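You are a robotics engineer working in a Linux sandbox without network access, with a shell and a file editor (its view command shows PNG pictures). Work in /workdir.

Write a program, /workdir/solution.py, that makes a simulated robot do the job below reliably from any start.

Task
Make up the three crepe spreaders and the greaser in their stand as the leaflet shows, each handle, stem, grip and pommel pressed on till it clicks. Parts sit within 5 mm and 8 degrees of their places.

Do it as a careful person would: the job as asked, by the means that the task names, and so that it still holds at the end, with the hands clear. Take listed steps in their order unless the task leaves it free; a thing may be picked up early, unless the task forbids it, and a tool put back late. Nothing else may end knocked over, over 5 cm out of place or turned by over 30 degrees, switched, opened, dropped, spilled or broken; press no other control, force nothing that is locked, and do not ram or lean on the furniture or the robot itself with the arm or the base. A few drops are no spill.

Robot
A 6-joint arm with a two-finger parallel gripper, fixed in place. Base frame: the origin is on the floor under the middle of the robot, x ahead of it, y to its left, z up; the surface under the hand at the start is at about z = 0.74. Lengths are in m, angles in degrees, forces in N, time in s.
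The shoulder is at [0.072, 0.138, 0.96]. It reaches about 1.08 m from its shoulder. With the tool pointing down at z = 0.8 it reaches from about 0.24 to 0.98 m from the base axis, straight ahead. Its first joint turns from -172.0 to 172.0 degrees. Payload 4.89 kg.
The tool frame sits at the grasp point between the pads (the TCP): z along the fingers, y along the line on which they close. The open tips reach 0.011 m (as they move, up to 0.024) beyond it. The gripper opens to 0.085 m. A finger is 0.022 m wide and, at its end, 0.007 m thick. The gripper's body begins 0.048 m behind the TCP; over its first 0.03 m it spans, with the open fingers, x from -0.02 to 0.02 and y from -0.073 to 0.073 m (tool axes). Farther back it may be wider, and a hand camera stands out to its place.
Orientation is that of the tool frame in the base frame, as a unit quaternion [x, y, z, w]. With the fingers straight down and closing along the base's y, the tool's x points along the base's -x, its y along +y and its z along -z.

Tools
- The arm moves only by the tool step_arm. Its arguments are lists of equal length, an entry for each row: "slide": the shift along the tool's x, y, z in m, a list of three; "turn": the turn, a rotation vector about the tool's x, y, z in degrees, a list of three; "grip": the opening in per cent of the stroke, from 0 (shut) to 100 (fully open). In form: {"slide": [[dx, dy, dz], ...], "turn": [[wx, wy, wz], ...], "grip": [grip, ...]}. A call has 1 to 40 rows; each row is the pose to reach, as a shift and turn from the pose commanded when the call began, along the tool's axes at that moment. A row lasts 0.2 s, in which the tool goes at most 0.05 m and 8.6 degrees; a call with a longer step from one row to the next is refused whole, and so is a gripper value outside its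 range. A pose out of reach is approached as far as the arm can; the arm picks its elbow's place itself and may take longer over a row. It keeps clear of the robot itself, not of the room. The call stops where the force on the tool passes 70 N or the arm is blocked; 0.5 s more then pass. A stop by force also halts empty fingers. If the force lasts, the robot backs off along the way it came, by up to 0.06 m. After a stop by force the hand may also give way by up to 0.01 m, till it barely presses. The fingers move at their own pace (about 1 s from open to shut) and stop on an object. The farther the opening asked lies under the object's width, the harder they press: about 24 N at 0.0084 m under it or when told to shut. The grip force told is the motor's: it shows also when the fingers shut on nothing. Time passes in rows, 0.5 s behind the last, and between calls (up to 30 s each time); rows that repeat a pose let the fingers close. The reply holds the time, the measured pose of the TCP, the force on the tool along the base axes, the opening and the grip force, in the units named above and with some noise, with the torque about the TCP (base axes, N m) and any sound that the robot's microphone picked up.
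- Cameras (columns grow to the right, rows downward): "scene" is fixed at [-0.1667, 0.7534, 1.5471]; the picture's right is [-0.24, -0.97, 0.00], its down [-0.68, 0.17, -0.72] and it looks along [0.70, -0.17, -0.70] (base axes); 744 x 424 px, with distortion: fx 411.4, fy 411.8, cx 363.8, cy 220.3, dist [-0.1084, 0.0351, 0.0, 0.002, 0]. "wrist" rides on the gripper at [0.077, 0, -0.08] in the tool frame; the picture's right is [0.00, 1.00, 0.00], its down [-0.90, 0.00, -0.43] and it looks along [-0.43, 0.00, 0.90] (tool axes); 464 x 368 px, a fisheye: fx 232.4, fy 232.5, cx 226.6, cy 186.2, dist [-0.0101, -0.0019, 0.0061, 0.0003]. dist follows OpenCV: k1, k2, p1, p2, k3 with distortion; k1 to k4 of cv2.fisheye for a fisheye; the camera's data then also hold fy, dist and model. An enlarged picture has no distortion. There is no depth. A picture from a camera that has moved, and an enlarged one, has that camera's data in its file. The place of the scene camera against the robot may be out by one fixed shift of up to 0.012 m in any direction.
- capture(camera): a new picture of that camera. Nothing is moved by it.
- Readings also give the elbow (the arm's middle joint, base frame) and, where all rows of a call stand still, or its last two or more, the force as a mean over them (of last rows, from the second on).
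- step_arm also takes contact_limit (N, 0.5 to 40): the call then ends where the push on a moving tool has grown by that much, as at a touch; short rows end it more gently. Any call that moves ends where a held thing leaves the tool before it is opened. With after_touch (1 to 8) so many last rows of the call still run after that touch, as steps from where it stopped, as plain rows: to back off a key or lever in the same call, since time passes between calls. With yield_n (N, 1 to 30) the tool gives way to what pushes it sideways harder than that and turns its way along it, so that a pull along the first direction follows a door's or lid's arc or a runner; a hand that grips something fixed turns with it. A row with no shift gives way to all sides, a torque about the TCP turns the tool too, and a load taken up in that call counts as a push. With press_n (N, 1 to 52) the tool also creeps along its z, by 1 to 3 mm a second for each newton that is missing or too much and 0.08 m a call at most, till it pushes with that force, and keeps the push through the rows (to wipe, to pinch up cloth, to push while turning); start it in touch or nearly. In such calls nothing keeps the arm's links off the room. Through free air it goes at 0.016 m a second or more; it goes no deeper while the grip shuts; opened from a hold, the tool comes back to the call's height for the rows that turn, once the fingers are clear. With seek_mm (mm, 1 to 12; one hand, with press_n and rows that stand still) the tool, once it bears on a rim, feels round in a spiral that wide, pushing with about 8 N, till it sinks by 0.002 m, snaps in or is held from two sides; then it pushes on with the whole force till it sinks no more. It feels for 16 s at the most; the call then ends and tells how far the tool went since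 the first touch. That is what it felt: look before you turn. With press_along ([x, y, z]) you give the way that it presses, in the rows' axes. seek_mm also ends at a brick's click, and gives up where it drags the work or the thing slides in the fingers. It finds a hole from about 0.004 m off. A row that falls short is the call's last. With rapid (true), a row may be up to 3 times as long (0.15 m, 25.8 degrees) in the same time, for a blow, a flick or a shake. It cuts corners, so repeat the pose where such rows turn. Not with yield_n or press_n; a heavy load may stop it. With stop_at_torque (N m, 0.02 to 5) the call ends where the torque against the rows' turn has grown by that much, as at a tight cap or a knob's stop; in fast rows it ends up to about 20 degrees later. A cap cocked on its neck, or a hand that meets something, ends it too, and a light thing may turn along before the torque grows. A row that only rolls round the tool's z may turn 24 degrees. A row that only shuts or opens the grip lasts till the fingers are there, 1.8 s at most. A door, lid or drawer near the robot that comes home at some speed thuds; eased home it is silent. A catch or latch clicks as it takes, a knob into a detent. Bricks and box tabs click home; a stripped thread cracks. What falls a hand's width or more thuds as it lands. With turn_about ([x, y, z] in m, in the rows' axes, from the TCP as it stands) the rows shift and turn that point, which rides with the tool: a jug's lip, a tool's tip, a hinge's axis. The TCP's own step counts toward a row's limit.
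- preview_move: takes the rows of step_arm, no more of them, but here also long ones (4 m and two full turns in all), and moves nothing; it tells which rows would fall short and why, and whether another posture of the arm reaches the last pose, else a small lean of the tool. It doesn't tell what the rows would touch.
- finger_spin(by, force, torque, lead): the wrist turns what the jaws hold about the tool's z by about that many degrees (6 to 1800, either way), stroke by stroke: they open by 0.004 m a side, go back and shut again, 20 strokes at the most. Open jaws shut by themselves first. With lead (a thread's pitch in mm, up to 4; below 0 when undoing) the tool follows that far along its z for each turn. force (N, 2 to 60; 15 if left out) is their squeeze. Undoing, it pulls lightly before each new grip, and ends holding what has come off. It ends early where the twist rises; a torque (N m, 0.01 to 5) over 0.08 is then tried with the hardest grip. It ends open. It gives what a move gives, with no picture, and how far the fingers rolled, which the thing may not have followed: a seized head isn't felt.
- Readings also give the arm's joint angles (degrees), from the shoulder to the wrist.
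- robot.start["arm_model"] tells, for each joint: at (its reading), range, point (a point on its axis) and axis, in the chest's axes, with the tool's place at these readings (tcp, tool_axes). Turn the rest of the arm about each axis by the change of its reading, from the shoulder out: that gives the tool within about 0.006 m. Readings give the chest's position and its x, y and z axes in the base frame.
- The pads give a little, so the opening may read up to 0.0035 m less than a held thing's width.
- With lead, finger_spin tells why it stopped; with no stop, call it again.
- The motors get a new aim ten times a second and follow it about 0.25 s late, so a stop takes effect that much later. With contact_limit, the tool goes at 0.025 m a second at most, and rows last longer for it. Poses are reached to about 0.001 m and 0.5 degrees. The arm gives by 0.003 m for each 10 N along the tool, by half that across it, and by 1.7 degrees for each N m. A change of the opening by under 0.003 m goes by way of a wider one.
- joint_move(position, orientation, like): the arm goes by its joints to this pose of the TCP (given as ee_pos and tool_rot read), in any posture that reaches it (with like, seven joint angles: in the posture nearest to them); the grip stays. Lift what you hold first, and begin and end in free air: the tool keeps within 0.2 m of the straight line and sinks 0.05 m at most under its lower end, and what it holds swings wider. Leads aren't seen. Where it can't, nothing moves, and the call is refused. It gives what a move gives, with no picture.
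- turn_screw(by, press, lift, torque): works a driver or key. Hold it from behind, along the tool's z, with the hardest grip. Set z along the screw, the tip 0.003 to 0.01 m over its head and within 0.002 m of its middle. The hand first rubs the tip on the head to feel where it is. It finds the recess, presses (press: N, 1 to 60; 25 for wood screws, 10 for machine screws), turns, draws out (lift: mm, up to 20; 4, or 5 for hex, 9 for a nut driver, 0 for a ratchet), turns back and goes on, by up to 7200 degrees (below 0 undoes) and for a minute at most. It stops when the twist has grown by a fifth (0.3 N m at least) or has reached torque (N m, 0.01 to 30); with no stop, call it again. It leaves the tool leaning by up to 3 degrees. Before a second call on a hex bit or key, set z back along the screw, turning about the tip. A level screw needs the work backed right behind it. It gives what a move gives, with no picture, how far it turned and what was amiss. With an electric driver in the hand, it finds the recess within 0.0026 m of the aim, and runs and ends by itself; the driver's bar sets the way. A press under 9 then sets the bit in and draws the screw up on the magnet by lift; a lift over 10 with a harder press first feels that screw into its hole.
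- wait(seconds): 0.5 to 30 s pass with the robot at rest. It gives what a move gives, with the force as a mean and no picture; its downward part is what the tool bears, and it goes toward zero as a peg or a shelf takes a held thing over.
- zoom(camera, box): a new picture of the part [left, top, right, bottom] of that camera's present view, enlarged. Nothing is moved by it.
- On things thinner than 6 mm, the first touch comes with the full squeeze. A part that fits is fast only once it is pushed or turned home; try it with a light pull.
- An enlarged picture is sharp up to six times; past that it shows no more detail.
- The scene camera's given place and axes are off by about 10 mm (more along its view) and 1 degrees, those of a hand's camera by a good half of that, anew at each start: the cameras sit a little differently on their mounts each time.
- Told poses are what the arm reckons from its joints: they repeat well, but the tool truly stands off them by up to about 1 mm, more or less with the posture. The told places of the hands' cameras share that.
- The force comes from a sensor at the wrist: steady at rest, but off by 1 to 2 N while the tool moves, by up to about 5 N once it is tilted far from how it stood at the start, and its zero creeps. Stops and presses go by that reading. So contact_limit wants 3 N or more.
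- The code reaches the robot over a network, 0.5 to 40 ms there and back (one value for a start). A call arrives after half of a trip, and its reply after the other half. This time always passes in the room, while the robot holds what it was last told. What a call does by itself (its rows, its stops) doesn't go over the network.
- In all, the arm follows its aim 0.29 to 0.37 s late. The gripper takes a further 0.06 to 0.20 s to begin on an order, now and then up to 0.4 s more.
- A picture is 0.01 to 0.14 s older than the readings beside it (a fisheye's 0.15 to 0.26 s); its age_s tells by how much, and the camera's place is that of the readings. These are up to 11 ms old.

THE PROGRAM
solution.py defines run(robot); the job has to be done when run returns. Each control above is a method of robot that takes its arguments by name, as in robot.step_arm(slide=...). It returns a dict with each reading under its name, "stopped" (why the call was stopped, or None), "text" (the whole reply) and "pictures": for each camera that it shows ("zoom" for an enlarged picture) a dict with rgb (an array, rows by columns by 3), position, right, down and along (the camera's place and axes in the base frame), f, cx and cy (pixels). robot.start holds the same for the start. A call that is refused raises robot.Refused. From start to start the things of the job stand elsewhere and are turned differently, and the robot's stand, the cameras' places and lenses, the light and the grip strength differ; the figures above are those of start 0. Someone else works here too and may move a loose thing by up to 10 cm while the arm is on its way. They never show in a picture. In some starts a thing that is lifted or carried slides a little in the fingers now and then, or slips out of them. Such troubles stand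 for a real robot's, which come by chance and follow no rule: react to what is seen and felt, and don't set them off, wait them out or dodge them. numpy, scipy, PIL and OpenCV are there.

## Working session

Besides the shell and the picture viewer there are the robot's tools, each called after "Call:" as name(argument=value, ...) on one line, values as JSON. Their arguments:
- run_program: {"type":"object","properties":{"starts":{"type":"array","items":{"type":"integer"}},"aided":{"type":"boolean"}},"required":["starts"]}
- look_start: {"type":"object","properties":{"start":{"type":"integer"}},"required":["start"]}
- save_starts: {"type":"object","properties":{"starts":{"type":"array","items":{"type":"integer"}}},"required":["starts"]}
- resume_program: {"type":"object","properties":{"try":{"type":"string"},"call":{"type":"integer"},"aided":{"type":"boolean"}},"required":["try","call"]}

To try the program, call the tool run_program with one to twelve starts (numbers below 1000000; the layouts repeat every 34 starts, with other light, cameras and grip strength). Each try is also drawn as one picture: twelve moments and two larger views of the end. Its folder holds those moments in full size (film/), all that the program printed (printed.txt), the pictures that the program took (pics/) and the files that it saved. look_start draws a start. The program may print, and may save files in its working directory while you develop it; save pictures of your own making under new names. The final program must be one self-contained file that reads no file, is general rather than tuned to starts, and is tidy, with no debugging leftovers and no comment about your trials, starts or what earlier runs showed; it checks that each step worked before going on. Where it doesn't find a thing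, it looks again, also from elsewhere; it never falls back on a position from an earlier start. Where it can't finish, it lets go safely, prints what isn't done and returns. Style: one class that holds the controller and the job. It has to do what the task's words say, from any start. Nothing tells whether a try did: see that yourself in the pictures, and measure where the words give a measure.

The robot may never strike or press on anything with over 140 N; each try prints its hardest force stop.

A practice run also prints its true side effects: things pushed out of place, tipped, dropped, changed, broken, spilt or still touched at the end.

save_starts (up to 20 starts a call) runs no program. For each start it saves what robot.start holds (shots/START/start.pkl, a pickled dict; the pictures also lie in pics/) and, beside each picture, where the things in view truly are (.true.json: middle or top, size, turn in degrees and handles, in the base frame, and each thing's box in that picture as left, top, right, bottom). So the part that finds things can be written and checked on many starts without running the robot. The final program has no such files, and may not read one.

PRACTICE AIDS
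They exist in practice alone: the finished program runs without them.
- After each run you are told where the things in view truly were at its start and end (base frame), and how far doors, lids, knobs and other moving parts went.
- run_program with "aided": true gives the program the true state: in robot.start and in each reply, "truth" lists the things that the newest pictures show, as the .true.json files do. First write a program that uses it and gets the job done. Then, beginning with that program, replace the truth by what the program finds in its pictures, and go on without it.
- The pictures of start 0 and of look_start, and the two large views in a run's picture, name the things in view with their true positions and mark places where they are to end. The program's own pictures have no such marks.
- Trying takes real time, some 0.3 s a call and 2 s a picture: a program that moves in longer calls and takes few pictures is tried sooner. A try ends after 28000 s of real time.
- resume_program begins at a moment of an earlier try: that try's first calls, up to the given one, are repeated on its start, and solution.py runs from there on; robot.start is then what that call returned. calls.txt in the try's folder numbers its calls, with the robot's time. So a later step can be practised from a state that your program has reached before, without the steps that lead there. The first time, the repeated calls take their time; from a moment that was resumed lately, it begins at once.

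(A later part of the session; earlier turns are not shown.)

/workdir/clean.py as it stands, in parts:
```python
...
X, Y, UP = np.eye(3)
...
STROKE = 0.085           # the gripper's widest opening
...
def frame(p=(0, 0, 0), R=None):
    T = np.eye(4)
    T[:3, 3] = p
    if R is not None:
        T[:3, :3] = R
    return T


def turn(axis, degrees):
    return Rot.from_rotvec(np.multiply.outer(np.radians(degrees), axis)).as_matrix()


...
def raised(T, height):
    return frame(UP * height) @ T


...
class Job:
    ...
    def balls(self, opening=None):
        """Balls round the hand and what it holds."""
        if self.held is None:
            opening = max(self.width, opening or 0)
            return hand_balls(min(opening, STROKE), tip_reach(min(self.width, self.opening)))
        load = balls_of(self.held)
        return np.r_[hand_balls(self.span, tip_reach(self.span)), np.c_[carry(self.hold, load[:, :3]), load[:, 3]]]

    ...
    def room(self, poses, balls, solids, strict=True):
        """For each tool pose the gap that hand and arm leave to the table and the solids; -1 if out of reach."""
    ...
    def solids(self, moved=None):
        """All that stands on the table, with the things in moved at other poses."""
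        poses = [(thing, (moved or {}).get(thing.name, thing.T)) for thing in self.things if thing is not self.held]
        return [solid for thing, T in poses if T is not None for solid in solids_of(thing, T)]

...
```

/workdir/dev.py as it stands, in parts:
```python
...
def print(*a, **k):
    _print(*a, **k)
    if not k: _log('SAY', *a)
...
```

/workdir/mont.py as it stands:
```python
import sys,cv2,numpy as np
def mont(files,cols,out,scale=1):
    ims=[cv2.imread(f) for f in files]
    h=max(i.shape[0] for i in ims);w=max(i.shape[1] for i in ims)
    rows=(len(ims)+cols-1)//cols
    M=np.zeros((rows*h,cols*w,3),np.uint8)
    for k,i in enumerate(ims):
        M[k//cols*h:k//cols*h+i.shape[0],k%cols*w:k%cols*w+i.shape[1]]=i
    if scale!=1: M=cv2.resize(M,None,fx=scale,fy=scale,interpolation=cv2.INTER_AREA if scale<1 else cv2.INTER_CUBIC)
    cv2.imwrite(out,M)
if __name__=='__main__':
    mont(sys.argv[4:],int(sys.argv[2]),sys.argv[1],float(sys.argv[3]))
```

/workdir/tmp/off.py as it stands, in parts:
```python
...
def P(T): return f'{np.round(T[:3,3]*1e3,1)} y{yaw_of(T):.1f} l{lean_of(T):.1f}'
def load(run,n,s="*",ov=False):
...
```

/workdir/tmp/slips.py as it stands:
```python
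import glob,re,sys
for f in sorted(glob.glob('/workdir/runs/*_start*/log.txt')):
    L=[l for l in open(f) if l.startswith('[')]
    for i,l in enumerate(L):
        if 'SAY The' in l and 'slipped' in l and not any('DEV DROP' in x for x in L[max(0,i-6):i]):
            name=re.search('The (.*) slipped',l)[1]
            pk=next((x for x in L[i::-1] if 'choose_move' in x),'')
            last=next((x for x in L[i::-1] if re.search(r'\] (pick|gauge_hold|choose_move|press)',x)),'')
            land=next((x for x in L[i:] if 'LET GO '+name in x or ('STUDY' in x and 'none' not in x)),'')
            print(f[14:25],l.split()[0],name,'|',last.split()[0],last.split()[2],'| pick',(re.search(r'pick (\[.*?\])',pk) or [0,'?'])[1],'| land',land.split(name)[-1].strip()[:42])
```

Call:
run_program(starts=[80,81,82,83,84,85,86,87], aided=true)

```text
start 80: the program ran to its end; ended at 1043 s after 568 calls; force stops 0; side effects: none; picture: runs/020_start80/film.png
truly, at the start (base frame, m): spreader stand middle [0.514, 0.433, 0.756], turned 36.0 degrees; short spreader bar middle [0.404, 0.57, 0.76], turned 152.0 degrees; medium spreader bar middle [0.198, 0.693, 0.76], turned 142.0 degrees; long spreader bar middle [0.351, 0.654, 0.76], turned 116.0 degrees; felt puck middle [0.63, 0.276, 0.754], turned 127.0 degrees; short spreader handle middle [0.868, 0.319, 0.81], turned -46.0 degrees; red grip middle [0.711, 0.251, 0.757], turned 25.0 degrees; medium spreader handle middle [0.787, 0.402, 0.822], turned -46.0 degrees; green grip middle [0.556, 0.225, 0.757], turned -125.0 degrees; long spreader handle middle [0.828, 0.361, 0.835], turned -46.0 degrees; blue grip middle [0.856, 0.096, 0.757], turned -140.0 degrees; greaser stem middle [0.911, 0.274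, 0.797], turned -46.0 degrees; black pommel middle [0.808, 0.203, 0.756], turned 179.0 degrees
truly, at the end (base frame, m): spreader stand middle [0.514, 0.433, 0.756], turned 36.0 degrees; short spreader bar middle [0.42, 0.372, 0.774], turned 36.0 degrees; medium spreader bar middle [0.474, 0.411, 0.774], turned 36.0 degrees; long spreader bar middle [0.528, 0.45, 0.774], turned 36.0 degrees; felt puck middle [0.59, 0.496, 0.775], turned 88.0 degrees; short spreader handle middle [0.42, 0.372, 0.842], turned -18.0 degrees; red grip middle [0.42, 0.372, 0.895], turned 45.0 degrees; medium spreader handle middle [0.474, 0.411, 0.854], turned -41.0 degrees; green grip middle [0.474, 0.411, 0.92], turned -104.0 degrees; long spreader handle middle [0.528, 0.451, 0.867], turned -14.0 degrees; blue grip middle [0.528, 0.451, 0.945], turned -112.0 degrees; greaser stem middle [0.59, 0.496, 0.81], turned -61.0 degrees; black pommel middle [0.59, 0.496, 0.848], turned 87.0 degrees
The red grip slipped out of the fingers.
The felt puck slipped out of the fingers.
The black pommel slipped out of the fingers.
The spreaders and the greaser are made up.
real 1471 cpu 100 views 174

start 81: the program ran to its end; ended at 771 s after 391 calls; force stops 0; side effects: none; picture: runs/020_start81/film.png
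truly, at the start (base frame, m): spreader stand middle [0.552, 0.419, 0.756], turned 35.0 degrees; short spreader bar middle [0.449, 0.706, 0.76], turned 103.0 degrees; medium spreader bar middle [0.29, 0.478, 0.76], turned -139.0 degrees; long spreader bar middle [0.203, 0.7, 0.76], turned -168.0 degrees; felt puck middle [0.64, 0.219, 0.754], turned -91.0 degrees; short spreader handle middle [0.798, 0.221, 0.81], turned -58.0 degrees; red grip middle [0.771, 0.071, 0.757], turned 104.0 degrees; medium spreader handle middle [0.737, 0.32, 0.822], turned -58.0 degrees; green grip middle [0.929, 0.502, 0.757], turned -171.0 degrees; long spreader handle middle [0.768, 0.271, 0.835], turned -58.0 degrees; blue grip middle [0.915, 0.133, 0.757], turned 34.0 degrees; greaser stem middle [0.831, 0.169, 0.797], turned -58.0 degrees; black pommel middle [0.699, 0.133, 0.756], turned 47.0 degrees
truly, at the end (base frame, m): spreader stand middle [0.552, 0.419, 0.756], turned 35.0 degrees; short spreader bar middle [0.456, 0.36, 0.774], turned 35.0 degrees; medium spreader bar middle [0.512, 0.398, 0.774], turned 35.0 degrees; long spreader bar middle [0.566, 0.437, 0.774], turned 35.0 degrees; felt puck middle [0.628, 0.481, 0.775], turned -18.0 degrees; short spreader handle middle [0.456, 0.36, 0.842], turned -41.0 degrees; red grip middle [0.456, 0.36, 0.895], turned 139.0 degrees; medium spreader handle middle [0.512, 0.398, 0.854], turned -48.0 degrees; green grip middle [0.512, 0.398, 0.92], turned -174.0 degrees; long spreader handle middle [0.566, 0.437, 0.867], turned -41.0 degrees; blue grip middle [0.566, 0.437, 0.945], turned 54.0 degrees; greaser stem middle [0.628, 0.481, 0.81], turned -70.0 degrees; black pommel middle [0.628, 0.481, 0.848], turned 36.0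 degrees
The long bar slipped out of the fingers.
The long bar slipped out of the fingers.
The short bar slipped out of the fingers.
The spreaders and the greaser are made up.
real 1235 cpu 43 views 130

start 82: the program ran to its end; ended at 920 s after 301 calls; force stops 0; side effects: none; picture: runs/020_start82/film.png
truly, at the start (base frame, m): spreader stand middle [0.552, 0.495, 0.756], turned -45.0 degrees; short spreader bar middle [0.381, 0.755, 0.76], turned -81.0 degrees; medium spreader bar middle [0.404, 0.671, 0.76], turned -46.0 degrees; long spreader bar middle [0.227, 0.769, 0.76], turned -145.0 degrees; felt puck middle [0.379, 0.384, 0.754], turned 171.0 degrees; short spreader handle middle [0.828, 0.288, 0.81], turned -34.0 degrees; red grip middle [0.674, 0.206, 0.757], turned 152.0 degrees; medium spreader handle middle [0.732, 0.352, 0.822], turned -34.0 degrees; green grip middle [0.667, 0.286, 0.757], turned -85.0 degrees; long spreader handle middle [0.78, 0.32, 0.835], turned -34.0 degrees; blue grip middle [0.74, 0.544, 0.757], turned 70.0 degrees; greaser stem middle [0.88, 0.253, 0.797], turned -34.0 degrees; black pommel middle [0.701, 0.158, 0.756], turned -171.0 degrees; drilled block middle [0.807, 0.302, 0.758], turned -34.0 degrees
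truly, at the end (base frame, m): spreader stand middle [0.552, 0.495, 0.756], turned -45.0 degrees; short spreader bar middle [0.477, 0.578, 0.774], turned -45.0 degrees; medium spreader bar middle [0.524, 0.531, 0.774], turned -45.0 degrees; long spreader bar middle [0.571, 0.483, 0.774], turned 135.0 degrees; felt puck middle [0.379, 0.384, 0.754], turned 171.0 degrees; short spreader handle middle [0.828, 0.288, 0.81], turned -34.0 degrees; red grip middle [0.674, 0.206, 0.757], turned 152.0 degrees; medium spreader handle middle [0.732, 0.352, 0.822], turned -34.0 degrees; green grip middle [0.667, 0.286, 0.757], turned -85.0 degrees; long spreader handle middle [0.801, 0.653, 0.747], turned 87.0 degrees; blue grip middle [0.74, 0.544, 0.757], turned 70.0 degrees; greaser stem middle [0.88, 0.253, 0.797], turned -34.0 degrees; black pommel middle [0.701, 0.158, 0.756], turned -171.0 degrees
The short bar slipped out of the fingers.
The long handle slipped out of the fingers.
Stopped: the long handle would not go into its place.
Not in place: long handle, medium handle, short handle, blue grip, green grip, red grip, felt puck, greaser stem, black pommel.
real 1110 cpu 191 views 107

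start 83: the program ran to its end; ended at 821 s after 400 calls; force stops 0; side effects: none; picture: runs/020_start83/film.png
truly, at the start (base frame, m): spreader stand middle [0.55, 0.582, 0.756], turned -58.0 degrees; short spreader bar middle [0.454, 0.798, 0.76], turned -60.0 degrees; medium spreader bar middle [0.28, 0.654, 0.76], turned -35.0 degrees; long spreader bar middle [0.203, 0.717, 0.76], turned -60.0 degrees; felt puck middle [0.722, 0.171, 0.754], turned 154.0 degrees; short spreader handle middle [0.83, 0.353, 0.81], turned -46.0 degrees; red grip middle [0.957, 0.327, 0.757], turned 74.0 degrees; medium spreader handle middle [0.749, 0.436, 0.822], turned -46.0 degrees; green grip middle [0.688, 0.26, 0.757], turned -149.0 degrees; long spreader handle middle [0.789, 0.394, 0.835], turned -46.0 degrees; blue grip middle [0.418, 0.399, 0.757], turned -99.0 degrees; greaser stem middle [0.873, 0.308, 0.797], turned -46.0 degrees; black pommel middle [0.626, 0.355, 0.756], turned 107.0 degrees
truly, at the end (base frame, m): spreader stand middle [0.55, 0.582, 0.756], turned -58.0 degrees; short spreader bar middle [0.496, 0.679, 0.774], turned -58.0 degrees; medium spreader bar middle [0.532, 0.622, 0.774], turned -58.0 degrees; long spreader bar middle [0.567, 0.566, 0.774], turned -58.0 degrees; felt puck middle [0.608, 0.501, 0.775], turned -68.0 degrees; short spreader handle middle [0.496, 0.679, 0.842], turned 10.0 degrees; red grip middle [0.496, 0.68, 0.895], turned 121.0 degrees; medium spreader handle middle [0.532, 0.622, 0.854], turned 2.0 degrees; green grip middle [0.532, 0.622, 0.92], turned -80.0 degrees; long spreader handle middle [0.567, 0.566, 0.867], turned -28.0 degrees; blue grip middle [0.567, 0.566, 0.945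], turned -89.0 degrees; greaser stem middle [0.608, 0.501, 0.81], turned 17.0 degrees; black pommel middle [0.608, 0.501, 0.848], turned 71.0 degrees
The short bar slipped out of the fingers.
The felt puck slipped out of the fingers.
The spreaders and the greaser are made up.
real 1115 cpu 61 views 134

start 84: the program ran to its end; ended at 656 s after 321 calls; force stops 0; side effects: none; picture: runs/020_start84/film.png
truly, at the start (base frame, m): spreader stand middle [0.609, 0.284, 0.756], turned 134.0 degrees; short spreader bar middle [0.375, 0.708, 0.76], turned -98.0 degrees; medium spreader bar middle [0.374, 0.403, 0.76], turned -41.0 degrees; long spreader bar middle [0.563, 0.595, 0.76], turned -137.0 degrees; felt puck middle [0.779, 0.104, 0.754], turned -103.0 degrees; short spreader handle middle [0.895, 0.229, 0.81], turned -45.0 degrees; red grip middle [0.682, 0.451, 0.757], turned -158.0 degrees; medium spreader handle middle [0.813, 0.311, 0.822], turned -45.0 degrees; green grip middle [0.909, 0.102, 0.757], turned -30.0 degrees; long spreader handle middle [0.854, 0.27, 0.835], turned -45.0 degrees; blue grip middle [0.921, 0.3, 0.757], turned -111.0 degrees; greaser stem middle [0.939, 0.186, 0.797], turned -45.0 degrees; black pommel middle [0.955, 0.067, 0.756], turned -91.0 degrees
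truly, at the end (base frame, m): spreader stand middle [0.609, 0.284, 0.756], turned 134.0 degrees; short spreader bar middle [0.682, 0.199, 0.774], turned -47.0 degrees; medium spreader bar middle [0.636, 0.248, 0.774], turned -46.0 degrees; long spreader bar middle [0.589, 0.296, 0.774], turned -46.0 degrees; felt puck middle [0.779, 0.104, 0.754], turned -103.0 degrees; short spreader handle middle [0.682, 0.199, 0.842], turned -45.0 degrees; red grip middle [0.668, 0.227, 0.783], turned -130.0 degrees; medium spreader handle middle [0.636, 0.248, 0.854], turned -45.0 degrees; green grip middle [0.636, 0.248, 0.92], turned -38.0 degrees; long spreader handle middle [0.589, 0.296, 0.867], turned -2.0 degrees; blue grip middle [0.589, 0.295, 0.945], turned -109.0 degrees; greaser stem middle [0.939, 0.186, 0.797], turned -45.0 degrees; black pommel middle [0.955, 0.067, 0.756], turned -91.0 degrees; drilled block middle [0.877, 0.248, 0.758], turned -45.0 degrees
The medium bar slipped out of the fingers.
The long handle slipped out of the fingers.
The red grip slipped out of the fingers.
Stopped: not found: red grip.
Not in place: red grip, felt puck, greaser stem, black pommel.
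real 1105 cpu 118 views 118

start 85: the program ran to its end; ended at 939 s after 437 calls; force stops 0; side effects: none; picture: runs/020_start85/film.png
truly, at the start (base frame, m): spreader stand middle [0.777, -0.333, 0.756], turned -135.0 degrees; short spreader bar middle [0.904, -0.107, 0.76], turned -137.0 degrees; medium spreader bar middle [0.853, -0.139, 0.76], turned -142.0 degrees; long spreader bar middle [0.98, -0.081, 0.76], turned 21.0 degrees; felt puck middle [0.399, -0.447, 0.754], turned -53.0 degrees; short spreader handle middle [0.541, -0.55, 0.81], turned -135.0 degrees; red grip middle [0.601, -0.762, 0.757], turned 155.0 degrees; medium spreader handle middle [0.624, -0.469, 0.822], turned -135.0 degrees; green grip middle [0.48, -0.668, 0.757], turned 114.0 degrees; long spreader handle middle [0.583, -0.509, 0.835], turned -135.0 degrees; blue grip middle [0.325, -0.586, 0.757], turned 35.0 degrees; greaser stem middle [0.497, -0.593, 0.797], turned -135.0 degrees; black pommel middle [0.459, -0.201, 0.756], turned 173.0 degrees; drilled block middle [0.56, -0.532, 0.758], turned -135.0 degrees
truly, at the end (base frame, m): spreader stand middle [0.777, -0.333, 0.756], turned -135.0 degrees; short spreader bar middle [0.86, -0.257, 0.774], turned -135.0 degrees; medium spreader bar middle [0.812, -0.305, 0.774], turned -135.0 degrees; long spreader bar middle [0.766, -0.352, 0.774], turned 45.0 degrees; felt puck middle [0.712, -0.406, 0.775], turned 12.0 degrees; short spreader handle middle [0.86, -0.257, 0.842], turned -55.0 degrees; red grip middle [0.86, -0.257, 0.895], turned -137.0 degrees; medium spreader handle middle [0.812, -0.305, 0.854], turned -89.0 degrees; green grip middle [0.812, -0.305, 0.92], turned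 -105.0 degrees; long spreader handle middle [0.766, -0.352, 0.867], turned -119.0 degrees; blue grip middle [0.766, -0.352, 0.945], turned 73.0 degrees; greaser stem middle [0.712, -0.406, 0.81], turned -54.0 degrees; black pommel middle [0.712, -0.406, 0.848], turned 128.0 degrees
The short handle slipped out of the fingers.
The green grip slipped out of the fingers.
The greaser stem slipped out of the fingers.
The spreaders and the greaser are made up.
real 1498 cpu 88 views 148

start 86: the program ran to its end; ended at 689 s after 369 calls; force stops 0; side effects: none; picture: runs/020_start86/film.png
truly, at the start (base frame, m): spreader stand middle [0.606, 0.487, 0.756], turned -51.0 degrees; short spreader bar middle [0.351, 0.584, 0.76], turned -49.0 degrees; medium spreader bar middle [0.432, 0.59, 0.76], turned -45.0 degrees; long spreader bar middle [0.355, 0.813, 0.76], turned -143.0 degrees; felt puck middle [0.373, 0.431, 0.754], turned 84.0 degrees; short spreader handle middle [0.906, 0.292, 0.81], turned -42.0 degrees; red grip middle [0.582, 0.222, 0.757], turned 85.0 degrees; medium spreader handle middle [0.819, 0.368, 0.822], turned -42.0 degrees; green grip middle [0.815, 0.205, 0.757], turned -164.0 degrees; long spreader handle middle [0.863, 0.33, 0.835], turned -42.0 degrees; blue grip middle [0.575, 0.111, 0.757], turned 61.0 degrees; greaser stem middle [0.953, 0.25, 0.797], turned -42.0 degrees; black pommel middle [0.524, 0.249, 0.756], turned 133.0 degrees; drilled block middle [0.887, 0.309, 0.758], turned -42.0 degrees
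truly, at the end (base frame, m): spreader stand middle [0.606, 0.487, 0.756], turned -51.0 degrees; short spreader bar middle [0.539, 0.577, 0.774], turned -51.0 degrees; medium spreader bar middle [0.581, 0.526, 0.774], turned -51.0 degrees; long spreader bar middle [0.623, 0.474, 0.774], turned 129.0 degrees; felt puck middle [0.672, 0.416, 0.775], turned 46.0 degrees; short spreader handle middle [0.539, 0.577, 0.842], turned 27.0 degrees; red grip middle [0.54, 0.577, 0.895], turned 161.0 degrees; medium spreader handle middle [0.582, 0.526, 0.855], turned -58.0 degrees; green grip middle [0.582, 0.527, 0.92], turned -178.0 degrees; long spreader handle middle [0.623, 0.474, 0.867], turned -18.0 degrees; blue grip middle [0.623, 0.474, 0.945], turned 93.0 degrees; greaser stem middle [0.672, 0.416, 0.81], turned 16.0 degrees; black pommel middle [0.672, 0.416, 0.848], turned 111.0 degrees
The medium bar slipped out of the fingers.
The short bar slipped out of the fingers.
The spreaders and the greaser are made up.
real 946 cpu 35 views 117

start 87: the program ran to its end; ended at 1173 s after 497 calls; force stops 0; side effects: none; picture: runs/020_start87/film.png
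truly, at the start (base frame, m): spreader stand middle [0.456, 0.426, 0.756], turned 133.0 degrees; short spreader bar middle [0.386, 0.711, 0.76], turned 125.0 degrees; medium spreader bar middle [0.453, 0.697, 0.76], turned 133.0 degrees; long spreader bar middle [0.21, 0.838, 0.76], turned -9.0 degrees; felt puck middle [0.623, 0.184, 0.754], turned 45.0 degrees; short spreader handle middle [0.763, 0.435, 0.81], turned -45.0 degrees; red grip middle [0.591, 0.582, 0.757], turned 14.0 degrees; medium spreader handle middle [0.681, 0.516, 0.822], turned -45.0 degrees; green grip middle [0.598, 0.284, 0.757], turned 124.0 degrees; long spreader handle middle [0.722, 0.475, 0.835], turned -45.0 degrees; blue grip middle [0.758, 0.323, 0.757], turned -43.0 degrees; greaser stem middle [0.808, 0.391, 0.797], turned -45.0 degrees; black pommel middle [0.875, 0.609, 0.756], turned -124.0 degrees
truly, at the end (base frame, m): spreader stand middle [0.456, 0.426, 0.756], turned 133.0 degrees; short spreader bar middle [0.529, 0.34, 0.774], turned 133.0 degrees; medium spreader bar middle [0.483, 0.39, 0.774], turned 133.0 degrees; long spreader bar middle [0.436, 0.437, 0.774], turned -47.0 degrees; felt puck middle [0.384, 0.492, 0.775], turned 45.0 degrees; short spreader handle middle [0.529, 0.34, 0.842], turned -63.0 degrees; red grip middle [0.529, 0.34, 0.895], turned -9.0 degrees; medium spreader handle middle [0.483, 0.39, 0.854], turned -62.0 degrees; green grip middle [0.483, 0.39, 0.92], turned 72.0 degrees; long spreader handle middle [0.436, 0.437, 0.867], turned 81.0 degrees; blue grip middle [0.435, 0.436, 0.945], turned 103.0 degrees; greaser stem middle [0.384, 0.492, 0.81], turned -62.0 degrees; black pommel middle [0.384, 0.492, 0.848], turned -59.0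 degrees
The long handle slipped out of the fingers.
The blue grip slipped out of the fingers.
The green grip slipped out of the fingers.
The black pommel slipped out of the fingers.
The spreaders and the greaser are made up.
real 1918 cpu 123 views 170
```

```bash
cd /workdir && cat lg.sh ev.sh; ./ev.sh 020 82 | tail -60
```

```text
#!/bin/bash
# lg.sh run start from_time to_time
f=$(ls -d /workdir/runs/$(printf %03d $1)_start$2)/log.txt
grep -E "^\[|^[A-Z]" $f | grep -vE "\] (survey|measure_base|install|insert) .*(True|  )cpu" | sed -e 's/stopped in row \([0-9]*\): the force on the tool changed.*aske*/TOUCH r\1/' -e 's/ cpu[0-9.]*$//' -e 's/  */ /g' | awk -v a=${3:-0} -v b=${4:-99999} '{ if (match($0,/^\[[0-9]+s/)) t=substr($0,2,RLENGTH-2)+0; if (t>=a && t<=b) print }' | cut -c1-150
#!/bin/bash
# ev.sh run start [t0 t1]: events round drops
./lg.sh $1 $2 $3 $4 | grep -E "STUDY|SAY|TRUTH (LET|SLID|MOVED)|REST|push|NO ROUTE|forget|False|set_down|put_aside|force" | awk '/LET GO/ && !f {next} /SAY/ {f=1} {print}'ls: cannot access '/workdir/runs/016_start82': No such file or directory
grep: /log.txt: No such file or directory
```

```bash
cd /workdir && ./ev.sh 020 84 | tail -40
```

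```text
ls: cannot access '/workdir/runs/016_start84': No such file or directory
grep: /log.txt: No such file or directory
```

```bash
cd /workdir && ./ev.sh 20 82 | tail -60; echo; ./ev.sh 20 84 | tail -40
```

```text
[164s c96] TRUTH SLID short bar [ 1.9 31.73 61.18]
[164s c96] forget short bar 
[164s c96] SAY The short bar slipped out of the fingers.
[172s c97] TRUTH LET GO short bar [437. 693. 760.] [ 18. 120. 40.]
[191s c105] STUDY v46 short bar [437.54 692.91 759.14] up [-0. -0. 1.] on None err [ 0.54 -0.09 -0.86]
[225s c126] TRUTH LET GO short bar [477. 578. 774.] [ 18. 120. 40.]
[245s c140] TRUTH SLID long handle [-285.27 32.24 151.4 ]
[245s c140] forget long handle 
[245s c140] SAY The long handle slipped out of the fingers.
[254s c141] TRUTH LET GO long handle [801. 653. 747.] [ 13. 13. 174.]
[281s c153] STUDY v61 long handle none
[312s c162] STUDY v69 long handle [800.75 652.19 745.64] up [ 1. -0. 0.] on None err [-0.25 -0.81 -1.36]
[312s c162] choose_move long handle NO GRASP False
[344s c167] forget long handle 
[361s c173] STUDY v72 long handle [801.76 652.51 745.64] up [1. 0. 0.] on None err [ 0.76 -0.49 -1.36]
[361s c173] choose_move long handle NO GRASP False
[394s c178] forget long handle 
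[410s c184] STUDY v75 long handle [801.93 653.18 745.64] up [1. 0. 0.] on None err [ 0.93 0.18 -1.36]
[410s c184] choose_move long handle NO GRASP False
[441s c189] forget long handle 
[457s c195] STUDY v78 long handle [803.07 652.26 745.64] up [ 1. -0. 0.] on None err [ 2.07 -0.74 -1.36]
[457s c195] choose_move long handle NO GRASP False
[488s c200] forget long handle 
[504s c206] STUDY v81 long handle [801.21 652.86 745.64] up [1. 0. 0.] on None err [ 0.21 -0.14 -1.36]
[504s c206] choose_move long handle NO GRASP False
[534s c211] forget long handle 
[550s c217] STUDY v84 long handle [802.07 653.58 745.64] up [ 1. -0. 0.] on None err [ 1.07 0.58 -1.36]
[550s c217] choose_move long handle NO GRASP False
[582s c222] forget long handle 
[597s c228] STUDY v87 long handle [802.03 653.68 745.64] up [1. 0. 0.] on None err [ 1.03 0.68 -1.36]
[597s c228] choose_move long handle NO GRASP False
[629s c233] forget long handle 
[644s c239] STUDY v90 long handle [802.15 653.2 745.64] up [1. 0. 0.] on None err [ 1.15 0.2 -1.36]
[644s c239] choose_move long handle NO GRASP False
[675s c244] forget long handle 
[691s c250] STUDY v93 long handle [801.81 653.28 745.64] up [ 1. -0. 0.] on None err [ 0.81 0.28 -1.36]
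[691s c250] choose_move long handle NO GRASP False
[722s c255] forget long handle 
[738s c261] STUDY v96 long handle [802.95 651.93 745.64] up [1. 0. 0.] on None err [ 1.95 -1.07 -1.36]
[738s c261] choose_move long handle NO GRASP False
[767s c266] forget long handle 
[783s c272] STUDY v99 long handle [799.6 650.96 750.24] up [1. 0. 0.] on None err [-1.4 -2.04 3.24]
[783s c272] choose_move long handle NO GRASP False
[815s c277] forget long handle 
[831s c283] STUDY v102 long handle [802.35 653.51 745.64] up [1. 0. 0.] on None err [ 1.35 0.51 -1.36]
[831s c283] choose_move long handle NO GRASP False
[863s c288] forget long handle 
[879s c294] STUDY v105 long handle [802.22 653.73 745.64] up [ 1. -0. 0.] on None err [ 1.22 0.73 -1.36]
[879s c294] choose_move long handle NO GRASP False
[910s c299] forget long handle 
[910s c299] SAY Stopped: the long handle would not go into its place.
[920s c301] SAY Not in place: long handle, medium handle, short handle, blue grip, green grip, red grip, felt puck, greaser stem, black pommel.
[920s c301] SAY real 1110 cpu 191 views 107

[656s c321] NO ROUTE [686.1 255.8 853.3] y71.0 l165.0 -> [ 549.7 522.9 1105.9] y-89.6 l157.0
[656s c321] NO ROUTE [686.1 255.8 853.3] y71.0 l165.0 -> [ 736.4 475.8 1132.4] y137.4 l167.0
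[656s c321] NO ROUTE [686.1 255.8 853.3] y71.0 l165.0 -> [ 706.1 411.3 1132.4] y172.4 l167.0
[656s c321] NO ROUTE [686.1 255.8 853.3] y71.0 l165.0 -> [ 687.5 520.7 1105.9] y137.4 l157.0
[656s c321] NO ROUTE [686.1 255.8 853.3] y71.0 l165.0 -> [ 640.3 420.1 1105.9] y172.4 l157.0
[656s c321] NO ROUTE [686.1 255.8 853.3] y71.0 l165.0 -> [ 423.8 239.8 1147. ] y137.4 l177.0
[656s c321] NO ROUTE [686.1 255.8 853.3] y71.0 l165.0 -> [ 411.5 213.4 1147. ] y172.4 l177.0
[656s c321] NO ROUTE [686.1 255.8 853.3] y71.0 l165.0 -> [ 372.3 287.1 1132.4] y137.4 l167.0
[656s c321] NO ROUTE [686.1 255.8 853.3] y71.0 l165.0 -> [ 323.5 332.1 1105.9] y137.4 l157.0
[656s c321] NO ROUTE [686.1 255.8 853.3] y71.0 l165.0 -> [ 476.4 191.4 1149.2] y137.4 l173.0
[656s c321] NO ROUTE [686.1 255.8 853.3] y71.0 l165.0 -> [ 482.3 203.9 1149.2] y172.4 l173.0
[656s c321] NO ROUTE [686.1 255.8 853.3] y71.0 l165.0 -> [ 624.9 19.8 1147. ] y107.4 l177.0
[656s c321] NO ROUTE [686.1 255.8 853.3] y71.0 l165.0 -> [ 601. 3.1 1147. ] y142.4 l177.0
[656s c321] NO ROUTE [686.1 255.8 853.3] y71.0 l165.0 -> [ 604. 86.6 1132.4] y107.4 l167.0
[656s c321] NO ROUTE [686.1 255.8 853.3] y71.0 l165.0 -> [ 545.5 45.8 1132.4] y142.4 l167.0
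[656s c321] NO ROUTE [686.1 255.8 853.3] y71.0 l165.0 -> [ 584.1 149.9 1105.9] y107.4 l157.0
[656s c321] NO ROUTE [686.1 255.8 853.3] y71.0 l165.0 -> [ 493. 86.3 1105.9] y142.4 l157.0
[656s c321] NO ROUTE [686.1 255.8 853.3] y71.0 l165.0 -> [ 646.3 -48.4 1149.2] y107.4 l173.0
[656s c321] NO ROUTE [686.1 255.8 853.3] y71.0 l165.0 -> [ 657.6 -40.5 1149.2] y142.4 l173.0
[656s c321] NO ROUTE [686.1 255.8 853.3] y71.0 l165.0 -> [ 880.6 102.5 1132.4] y109.4 l167.0
[656s c321] NO ROUTE [686.1 255.8 853.3] y71.0 l165.0 -> [ 823.6 59.8 1132.4] y144.4 l167.0
[656s c321] NO ROUTE [686.1 255.8 853.3] y71.0 l165.0 -> [ 858.6 165.2 1105.9] y109.4 l157.0
[656s c321] NO ROUTE [686.1 255.8 853.3] y71.0 l165.0 -> [ 769.7 98.4 1105.9] y144.4 l157.0
[656s c321] NO ROUTE [686.1 255.8 853.3] y71.0 l165.0 -> [ 325.2 499.1 1147. ] y167.4 l177.0
[656s c321] NO ROUTE [686.1 255.8 853.3] y71.0 l165.0 -> [ 327.7 470. 1147. ] y-157.6 l177.0
[656s c321] NO ROUTE [686.1 255.8 853.3] y71.0 l165.0 -> [ 256.9 514.3 1132.4] y167.4 l167.0
[656s c321] NO ROUTE [686.1 255.8 853.3] y71.0 l165.0 -> [ 263. 443.4 1132.4] y-157.6 l167.0
[656s c321] NO ROUTE [686.1 255.8 853.3] y71.0 l165.0 -> [ 192.1 528.8 1105.9] y167.4 l157.0
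[656s c321] NO ROUTE [686.1 255.8 853.3] y71.0 l165.0 -> [ 201.6 418.1 1105.9] y-157.6 l157.0
[656s c321] NO ROUTE [686.1 255.8 853.3] y71.0 l165.0 -> [ 395. 483.5 1149.2] y167.4 l173.0
[656s c321] NO ROUTE [686.1 255.8 853.3] y71.0 l165.0 -> [ 393.8 497.2 1149.2] y-157.6 l173.0
[656s c321] NO ROUTE [686.1 255.8 853.3] y71.0 l165.0 -> [ 433.8 737.6 1132.4] y165.4 l167.0
[656s c321] NO ROUTE [686.1 255.8 853.3] y71.0 l165.0 -> [ 437.4 666.5 1132.4] y-159.6 l167.0
[656s c321] NO ROUTE [686.1 255.8 853.3] y71.0 l165.0 -> [ 369.5 754.3 1105.9] y165.4 l157.0
[656s c321] NO ROUTE [686.1 255.8 853.3] y71.0 l165.0 -> [ 375.2 643.3 1105.9] y-159.6 l157.0
[656s c321] SAY Stopped: not found: red grip.
[656s c321] NO ROUTE [686.1 255.8 853.3] y71.0 l165.0 -> [ 512.3 184.7 1195.3] y-157.8 l177.0
[656s c321] NO ROUTE [686.1 255.8 853.3] y71.0 l165.0 -> [ 439.9 155.2 1177.7] y-157.8 l167.0
[656s c321] SAY Not in place: red grip, felt puck, greaser stem, black pommel.
[656s c321] SAY real 1105 cpu 118 views 118
```

```bash
cd /workdir && ./lg.sh 20 84 590 700 | grep -v "NO ROUTE" | tail -30; ./lg.sh 20 84 590 700 | grep "NO ROUTE" | head -3; grep -c "NO ROUTE" runs/020_start84/log.txt; ls runs/020_start84/v | tail -8;  ls runs/020_start82/v | tail -5; cat tmp/off.py
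```

```text
[590s c300] v111 fit red grip 1.00/96 [683.6 199.4 939.2] y-23.4 l0.5 d[ 0.1 -0.05 0.3 ] a0.1 err[ 0.5 0.55 -1.1 ]
[590s c300] gauge_hold True hold [-0.55 -0.12 30.79] axis [ 0.12 0.35 -57.3 ]
[590s c301] v112 fit short handle 0.99/169 [681.8 199.1 780.1] y-136.3 l0.6 d[0.24 0.07 0.22] a0.6 err[0.48 0.3 0.09]
[590s c301] measure_base red grip True
[594s c304] TRUTH SLID red grip [ -2.38 44.05 147.39]
[594s c304] [683.3 199.9 943.6] y178.4 l179.9 F [-0.3, -0.3, 0.1] w 0.0 DEV DROP 
[594s c304] forget red grip 
[594s c304] SAY The red grip slipped out of the fingers.
[603s c305] TRUTH LET GO red grip [687. 244. 783.] [23. 23. 34.]
[631s c317] STUDY v113 red grip [688.32 242.83 784.61] up [ 0.99 -0. -0.11] on None err [ 1.32 -1.17 1.61]
[631s c317] survey 
[631s c317] survey 
[631s c317] choose_move red grip NO GRASP False
[654s c320] TRUTH MOVED red grip [687. 244. 783.] [669. 228. 783.]
[656s c321] forget red grip 
[656s c321] shove red grip True
[656s c321] STUDY v119 red grip none
[656s c321] SAY Stopped: not found: red grip.
[656s c321] SAY Not in place: red grip, felt puck, greaser stem, black pommel.
[656s c321] SAY real 1105 cpu 118 views 118
[656s c321] NO ROUTE [686.1 255.8 853.3] y71.0 l165.0 -> [ 783.2 134.3 1077.9] y-48.9 l156.0
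[656s c321] NO ROUTE [686.1 255.8 853.3] y71.0 l165.0 -> [ 757.6 204.7 1101.3] y-28.9 l168.0
[656s c321] NO ROUTE [686.1 255.8 853.3] y71.0 l165.0 -> [ 740.3 183.3 1101.3] y-48.9 l168.0
149
117.pkl
118.jpg
118.pkl
study050.pk
study073.pk
study095.pk
study113.pk
study119.pk
study093.pk
study096.pk
study099.pk
study102.pk
study105.pk
import pickle,json,time,sys,glob
exec(open('/workdir/clean.py').read())
np.set_printoptions(precision=2,suppress=True,linewidth=200)
def P(T): return f'{np.round(T[:3,3]*1e3,1)} y{yaw_of(T):.1f} l{lean_of(T):.1f}'
def load(run,n,s="*",ov=False):
    d=pickle.load(open(glob.glob(f'/workdir/runs/{run:03d}_start{s}/v/{n:03d}.pkl')[0],'rb'))
    j=Job(NS(start=pickle.load(open('/workdir/shots/0/start.pkl','rb'))))
    j.T,j.width,j.mount,j.table,j.table_z,j.hold=d['T'],d['width'],d['mount'],d['table'],d['table_z'],d['hold']
    j.by={t.name:t for t in j.things}; j.held=j.by.get(d['held']); j.unexplored=[]; j.opening=j.width; j.span=d.get('span') or (j.held and j.held.width); j.truth=d.get('truth')
    for k,(T,on,home) in d['things'].items(): t=j.by[k]; t.T,t.on,t.home=T,j.by.get(on),home
    j.lens=np.linalg.inv(d['T'])@place_of(d['picture'])
    if ov:
        for f in sorted(glob.glob(glob.glob(f'/workdir/runs/{run:03d}_start{s}')[0]+'/v/*.pkl'))[9:45]:
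            e=pickle.load(open(f,'rb'))
            if e['picture']['f']<420 and e['held'] is None and not any(t[2] for t in e['things'].values()):
                w=j.view_of(e['picture']); j.overviews.append((w,colour_map(w,'table')))
    return j,j.view_of(d['picture'])
def draw(v,thing,T,covers=(),floor=-np.inf,reach=0.002,scale=2):
    im=cv2.resize(v.rgb.astype(np.uint8)[...,::-1],None,fx=scale,fy=scale,interpolation=cv2.INTER_CUBIC)
    e=edges(v,thing,T,reach,v.hand|paint(v,covers,3),floor)
    for u in project(v,e.points): cv2.circle(im,tuple(int(x) for x in (u+0.5)*scale),1,(0,255,0),-1)
    for u in e.at[e.good]: cv2.circle(im,tuple(int(x) for x in (u+0.5)*scale),1,(0,0,255),-1)
    return im
```

View /workdir/runs/020_start82/film.png

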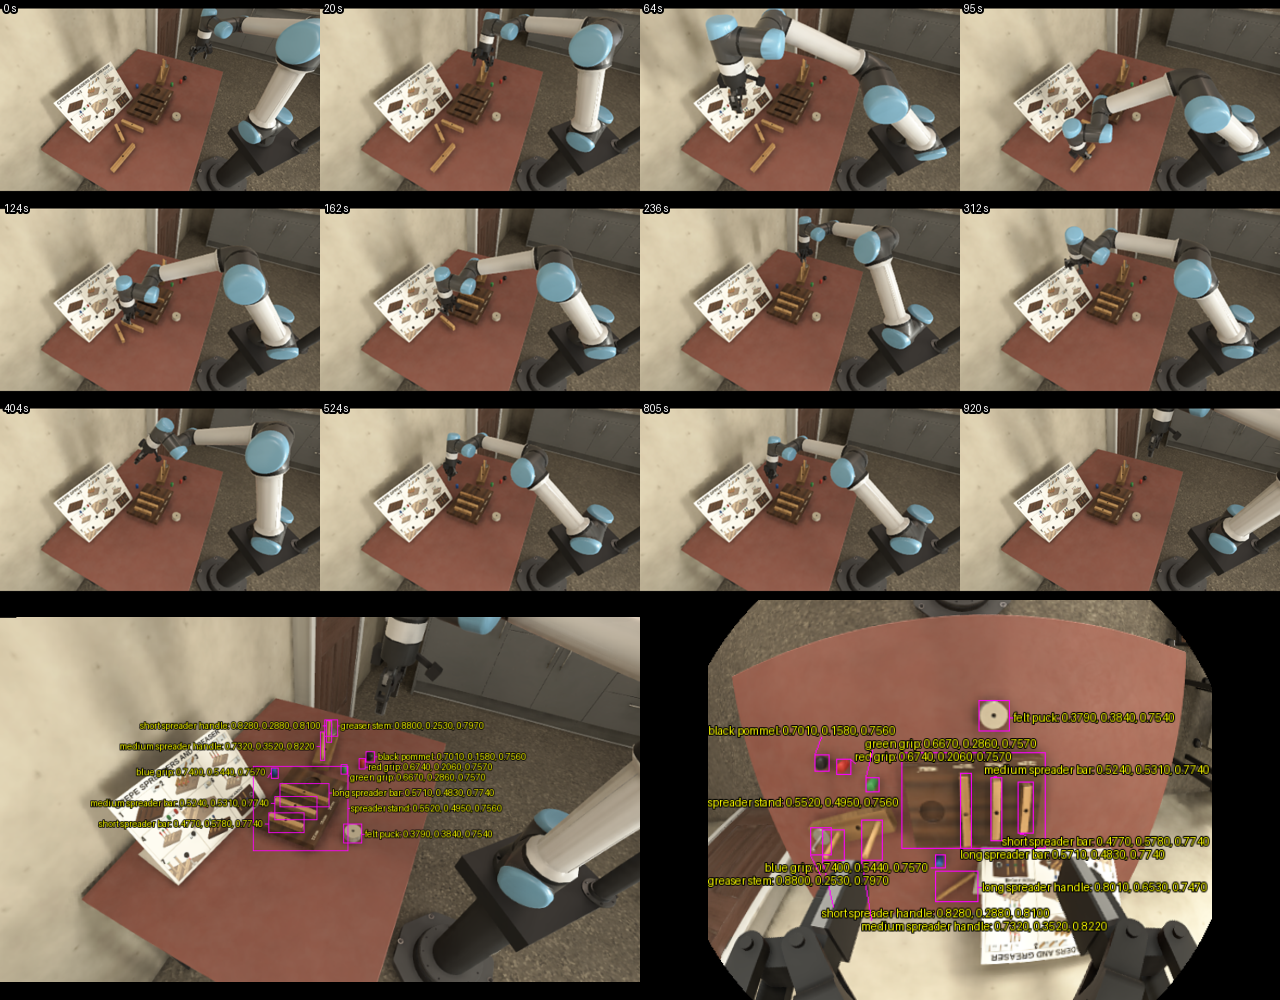

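```bash
cd /workdir && cat > tmp/e84.py <<'EOF'
exec(open('/workdir/tmp/off.py').read())
j,v=load(20,118,84,True)
for t in j.things: print(t.name, t.T is not None and P(t.T))
p=j.by['red grip']; p.T=None
j.width=0; j.opening=0
R=turn(UP,71)@turn(Y,165)
for R in (turn(UP,71)@turn(Y,165), turn(UP,71)@turn(Y,195)):
    T=frame([0.6861,0.2558,0.8533],R); print(P(T))
    for op in (None,STROKE):
        print(op, j.room(np.stack([raised(T,h) for h in np.arange(-0.05,0.16,0.01)]), j.balls(op), j.solids(), False)*1e3)
j,v=load(20,104,82,True)
for t in j.things: print(t.name, t.T is not None and P(t.T))
print(j.arm)
EOF
python tmp/e84.py; python mont.py tmp/m.png 3 0.6 runs/020_start82/v/10[234].jpg runs/020_start84/v/11[567].jpg
```

```text
stand [608.4 284.1 739.7] y133.7 l0.1
rack [882.4 247.8 739.9] y-44.6 l0.1
leaflet [691.3 716.8 740. ] y-39.5 l0.0
long bar [589.6 296.6 753.7] y-136.4 l0.0
medium bar [636.1 247.9 753.9] y-136.3 l0.1
short bar [682.2 199.2 753.9] y-136.3 l0.0
long handle [589.5 295.6 779.9] y-136.4 l0.1
medium handle [636.  247.5 780.1] y-136.3 l0.3
short handle [681.8 199.1 780.1] y-136.3 l0.6
blue grip [589.3 295.9 927.9] y-136.4 l0.0
green grip [636.4 247.9 903.1] y-136.3 l0.0
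red grip False
felt puck [780.4 103.6 739.8] y-0.0 l0.0
greaser stem [945.5 186.5 759.7] y-44.6 l0.4
black pommel [956.5  68.6 739.7] y-0.0 l0.0
[686.1 255.8 853.3] y-109.0 l165.0
None [-23.33 -22.   -22.   -22.   -22.   -19.13 -16.51 -16.51 -15.   -15.    -9.35  -1.38   0.9    7.92  16.64  23.82  25.03  29.17  35.4   42.9   51.07]
0.085 [-23.33 -22.   -22.   -22.   -22.   -19.13 -18.   -18.   -18.   -13.   -13.   -13.    -6.11  -1.36   1.17   3.72   5.77  12.24  21.15  30.65  40.38]
[686.1 255.8 853.3] y-109.0 l165.0
None [-15.8   -7.45   1.89   8.01   7.72   5.18   3.41   3.41   3.41   3.41   5.17   6.68   9.19  15.12  20.3   20.44  23.24  28.83  36.11  44.12  52.61]
0.085 [-15.8   -7.45  -0.61  -0.65  -0.68  -0.72  -0.76  -1.29  -2.39  -2.39  -2.39  -2.74  -4.22  -4.22  -4.22  -4.     4.08  14.08  23.96  32.75  42.03]
stand [551.6 494.6 739.2] y-45.1 l0.1
rack [808.  302.5 739.4] y-34.0 l0.0
leaflet [582.8 819.3 740. ] y-52.8 l0.0
long bar [571.8 483.4 753.2] y45.1 l0.1
medium bar [523.9 530.5 753.3] y44.8 l0.0
short bar [477.4 578.6 753.5] y44.9 l0.0
long handle False
medium handle [733.7 353.4 747.3] y-34.0 l0.1
short handle [829.8 287.8 747.5] y-34.0 l0.1
blue grip [740.5 545.  739.1] y-0.0 l0.1
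green grip [667.9 287.2 739.1] y0.0 l0.1
red grip [674.7 206.7 739.1] y0.0 l0.1
felt puck [380.3 383.6 739.2] y0.0 l0.0
greaser stem [881.1 253.1 759.5] y-34.0 l0.1
black pommel [701.6 158.2 739.2] y0.0 l0.0
namespace(pivot=array([0.06, 0.  , 0.96]), upper=np.float64(0.42502586931639397), fore=np.float64(0.3920018059560701), upper_side=np.float64(0.13798172), fore_side=np.float64(0.0070281399999999996), wrist_side=np.float64(0.13400908), wrist=0.1, tool=np.float64(0.24200014084500057), roll=169.0)
```

View /workdir/tmp/m.png

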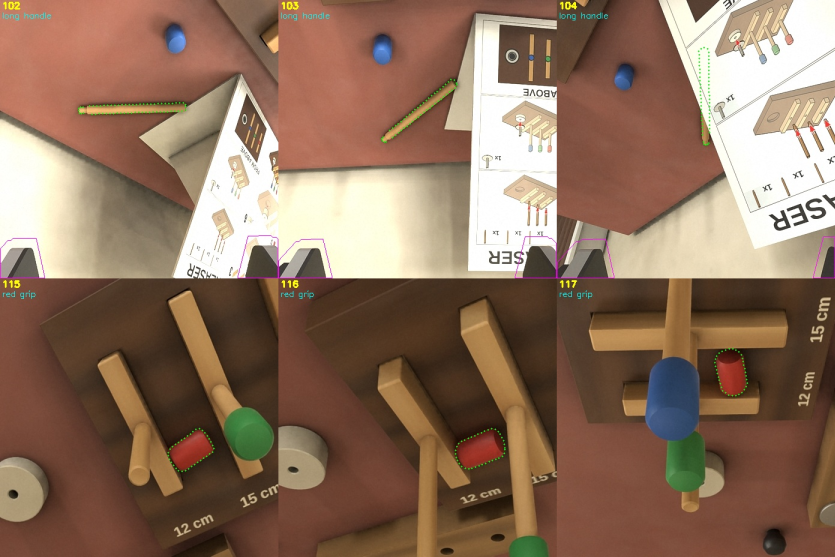

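```bash
cd /workdir && cat tmp/cover.py; cat sub.py; python tmp/slips.py | tail -50
```

```text
exec(open('/workdir/tmp/off.py').read())
name,seed,count=sys.argv[1],int(sys.argv[2]),int(sys.argv[3]); where=sys.argv[4] if len(sys.argv)>4 else 'stand'
rng=np.random.default_rng(seed)
jobs={}
def job(s):
    if s not in jobs:
        n=len(glob.glob(f'/workdir/runs/019_start{s}/v/*.pkl')); j,v=load(19,n,s,True)
        first=load(19,33,s)[0]
        jobs[s]=(j,{p.name:(p.T,p.on) for p in j.parts},{p.name:(p.T,p.on and j.by[p.on.name]) for p in first.parts})
    return jobs[s]
def stage(s,name):
    j,end,first=job(s); part=j.by[name]; k=[p.name for p in j.parts].index(name)
    for i,p in enumerate(j.parts):
        p.T,p.on=(end if i<k else first)[p.name]; p.home=i<k
        if i>k and p.T is not None and p.on is not None and p.on is not j.rack: p.T,p.on=None,None
    part.T=part.on=None
    return j,part
def scatter(j,part):
    while True:
        R=turn(UP,rng.uniform(0,360))@part.rests[rng.choice(len(part.rests))]
        if where=='stand':
            p=carry(j.stand.T,np.array([rng.uniform(-.14,.14),rng.uniform(-.1,.1),STAND_TOP]))
        else:
            p=j.stand.T[:3,3]+np.r_[rng.uniform(-.35,.35,2),0]
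            if j.open_table(p,0.03)<0.3 or np.linalg.norm((p-j.arm.pivot)[:2])<0.3: continue
        T=resting(part,R,p); pts=carry(T,part.cloud); pts=np.r_[pts,(pts+pts.mean(0))/2]
        if gap_to([s for s in j.solids()],(pts+UP*0.001)[None],0)[0]>0: return T
class Done(Exception): pass
def dry(j):
    j.moves=[]
    def travel(goal,opening=None):
        if j.route(goal,opening) is None: return False
        j.moves.append(goal); return True
    j.travel=travel; j.slide=lambda goal,*a,**k:(j.moves.append(goal),True)[1]
tally={}
for c in range(count):
    s=int(rng.integers(70,80)); j,part=stage(s,name); T=part.T=scatter(j,part); dry(j); t0=time.time(); story=[]
    for step in range(4):
        plan,rest=j.choose_move(part)
        if plan and plan.daring<=0.002 and j.travel(raised(plan.pick,HOVER),plan.opening): story.append('ok' if step==0 else 'ok-after'); break
        was=part.T; j.moves=[]
        if j.shove(part):
            d=(j.moves[2][:3,3]-j.moves[1][:3,3]); d*=1-0.012/np.linalg.norm(d); part.T=frame(d)@was; story.append(f'shove{np.linalg.norm(d)*100:.0f}')
            if (abs(carry(np.linalg.inv(j.stand.T)@part.T,part.middle)[:2])>[.15,.11]).any(): part.T=resting(part,part.T[:3,:3],np.r_[carry(part.T,part.middle)[:2],j.table_z])
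        else: story.append('daring' if plan else 'NONE'); break
    tally[story[-1]]=tally.get(story[-1],0)+1
    if story!=['ok']: print(s,(carry(np.linalg.inv(j.stand.T)@T,part.middle)*1e3).round(),'up',T[2,:3].round(1),story,f'{time.time()-t0:.0f}s',flush=True)
print(name,where,tally)
import os
def _p(f): return f if os.path.exists(f) else f'/workdir/src/{f}.py'
def sub(f,a,b,n=1):
    f=_p(f); s=open(f).read(); assert a in s,(f,a); open(f,'w').write(s.replace(a,b,n))
def cut(f,a,b,new):
    f=_p(f); s=open(f).read(); i=s.index(a); k=s.index(b,i+1) if b else len(s); open(f,'w').write(s[:i]+new+s[k:])
013_start2/ [118s medium bar | [103s press | pick ? | land [211. 803. 760.] [ 18. 150.  40.]
013_start2/ [479s black pommel | [476s gauge_hold | pick ? | land [483. 316. 755.] [34. 34. 33.]
014_start41 [675s black pommel | [673s gauge_hold | pick [642.1 202.8 771.2] | land [535.  48. 755.] [34. 34. 33.]
015_start45 [103s long bar | [101s gauge_hold | pick [293.5 782.7 784.5] | land [294. 781. 760.] [ 18. 180.  40.]
015_start45 [361s blue grip | [358s gauge_hold | pick [699.1 160.8 769.4] | land [818. 105. 757.] [23. 23. 34.]
015_start45 [478s blue grip | [476s gauge_hold | pick [811.3  91.9 767.1] | land [811.  85. 751.] [23. 23. 34.]
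015_start50 [504s long handle | [501s press | pick [854.3 270.4 919. ] | land [546. 316. 859.] [ 13.  13. 174.]
015_start50 [608s long handle | [604s gauge_hold | pick [317.2 401.6 766.6] | land [378. 460. 747.] [ 13.  13. 174.]
016_start44 [107s long bar | [103s gauge_hold | pick [133.4 762.4 785.1] | land [315. 704. 760.] [ 18. 180.  40.]
016_start47 [102s long bar | [99s gauge_hold | pick [203.7 703.6 786. ] | land [203. 701. 760.] [ 18. 180.  40.]
016_start47 [319s short bar | [316s gauge_hold | pick [450.9 708.5 786. ] | land [467. 664. 760.] [ 18. 120.  40.]
016_start50 [253s short bar | [248s gauge_hold | pick [375.2 709.5 785.2] | land [554. 565. 760.] [ 18. 120.  40.]
017_start44 [104s long bar | [86s choose_move | pick [133.4 762.3 785.1] | land [135. 759. 760.] [ 18. 180.  40.]
017_start45 [599s green grip | [594s gauge_hold | pick [899.8 411.2 769.3] | land [898. 530. 758.] [23. 23. 34.]
017_start47 [455s green grip | [449s gauge_hold | pick [925.  500.1 770.2] | land [743. 530. 751.] [23. 23. 34.]
018_start50 [919s felt puck | [915s gauge_hold | pick [778.9 103.7 772.5] | land [777. 105. 754.] [55. 55. 28.]
019_start70 [136s medium bar | [134s gauge_hold | pick [210.8 801.  786. ] | land [248. 782. 760.] [ 18. 150.  40.]
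019_start70 [180s medium bar | [177s gauge_hold | pick [247.6 781.9 786. ] | land [267. 773. 760.] [ 18. 150.  40.]
019_start72 [375s red grip | [369s gauge_hold | pick [529.8 265.7 770.5] | land [447. 516. 757.] [23. 23. 34.]
019_start73 [523s black pommel | [518s gauge_hold | pick [846.3 270.4 771.1] | land [688. 432. 756.] [34. 34. 33.]
019_start75 [99s long bar | [84s choose_move | pick [295.3 549.6 784.9] | land [300. 532. 749.] [ 18. 180.  40.]
019_start75 [630s greaser stem | [624s gauge_hold | pick [906.6 178.7 835.4] | land [648. 258. 772.] [52. 52. 74.]
019_start75 [734s black pommel | [731s gauge_hold | pick [607.1 152.2 771.1] | land [455. 231. 755.] [34. 34. 33.]
019_start76 [341s green grip | [338s gauge_hold | pick [924.8 271.  769.4] | land [813. 328. 751.] [23. 23. 34.]
019_start78 [412s red grip | [405s gauge_hold | pick [611.  180.3 770.2] | land [316. 434. 751.] [23. 23. 34.]
019_start78 [513s felt puck | [498s choose_move | pick [505.8 227.7 773.5] | land [505. 227. 754.] [55. 55. 28.]
020_start80 [624s felt puck | [606s choose_move | pick [628.7 279.  773.3] | land [628. 277. 754.] [55. 55. 28.]
020_start81 [100s long bar | [97s gauge_hold | pick [202.7 700.9 785.6] | land [233. 691. 760.] [ 18. 180.  40.]
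020_start81 [160s long bar | [157s gauge_hold | pick [232.8 691.4 785.6] | land [254. 685. 760.] [ 18. 180.  40.]
020_start86 [224s short bar | [213s choose_move | pick [351.4 583.1 784.6] | land [350. 584. 760.] [ 18. 120.  40.]
```

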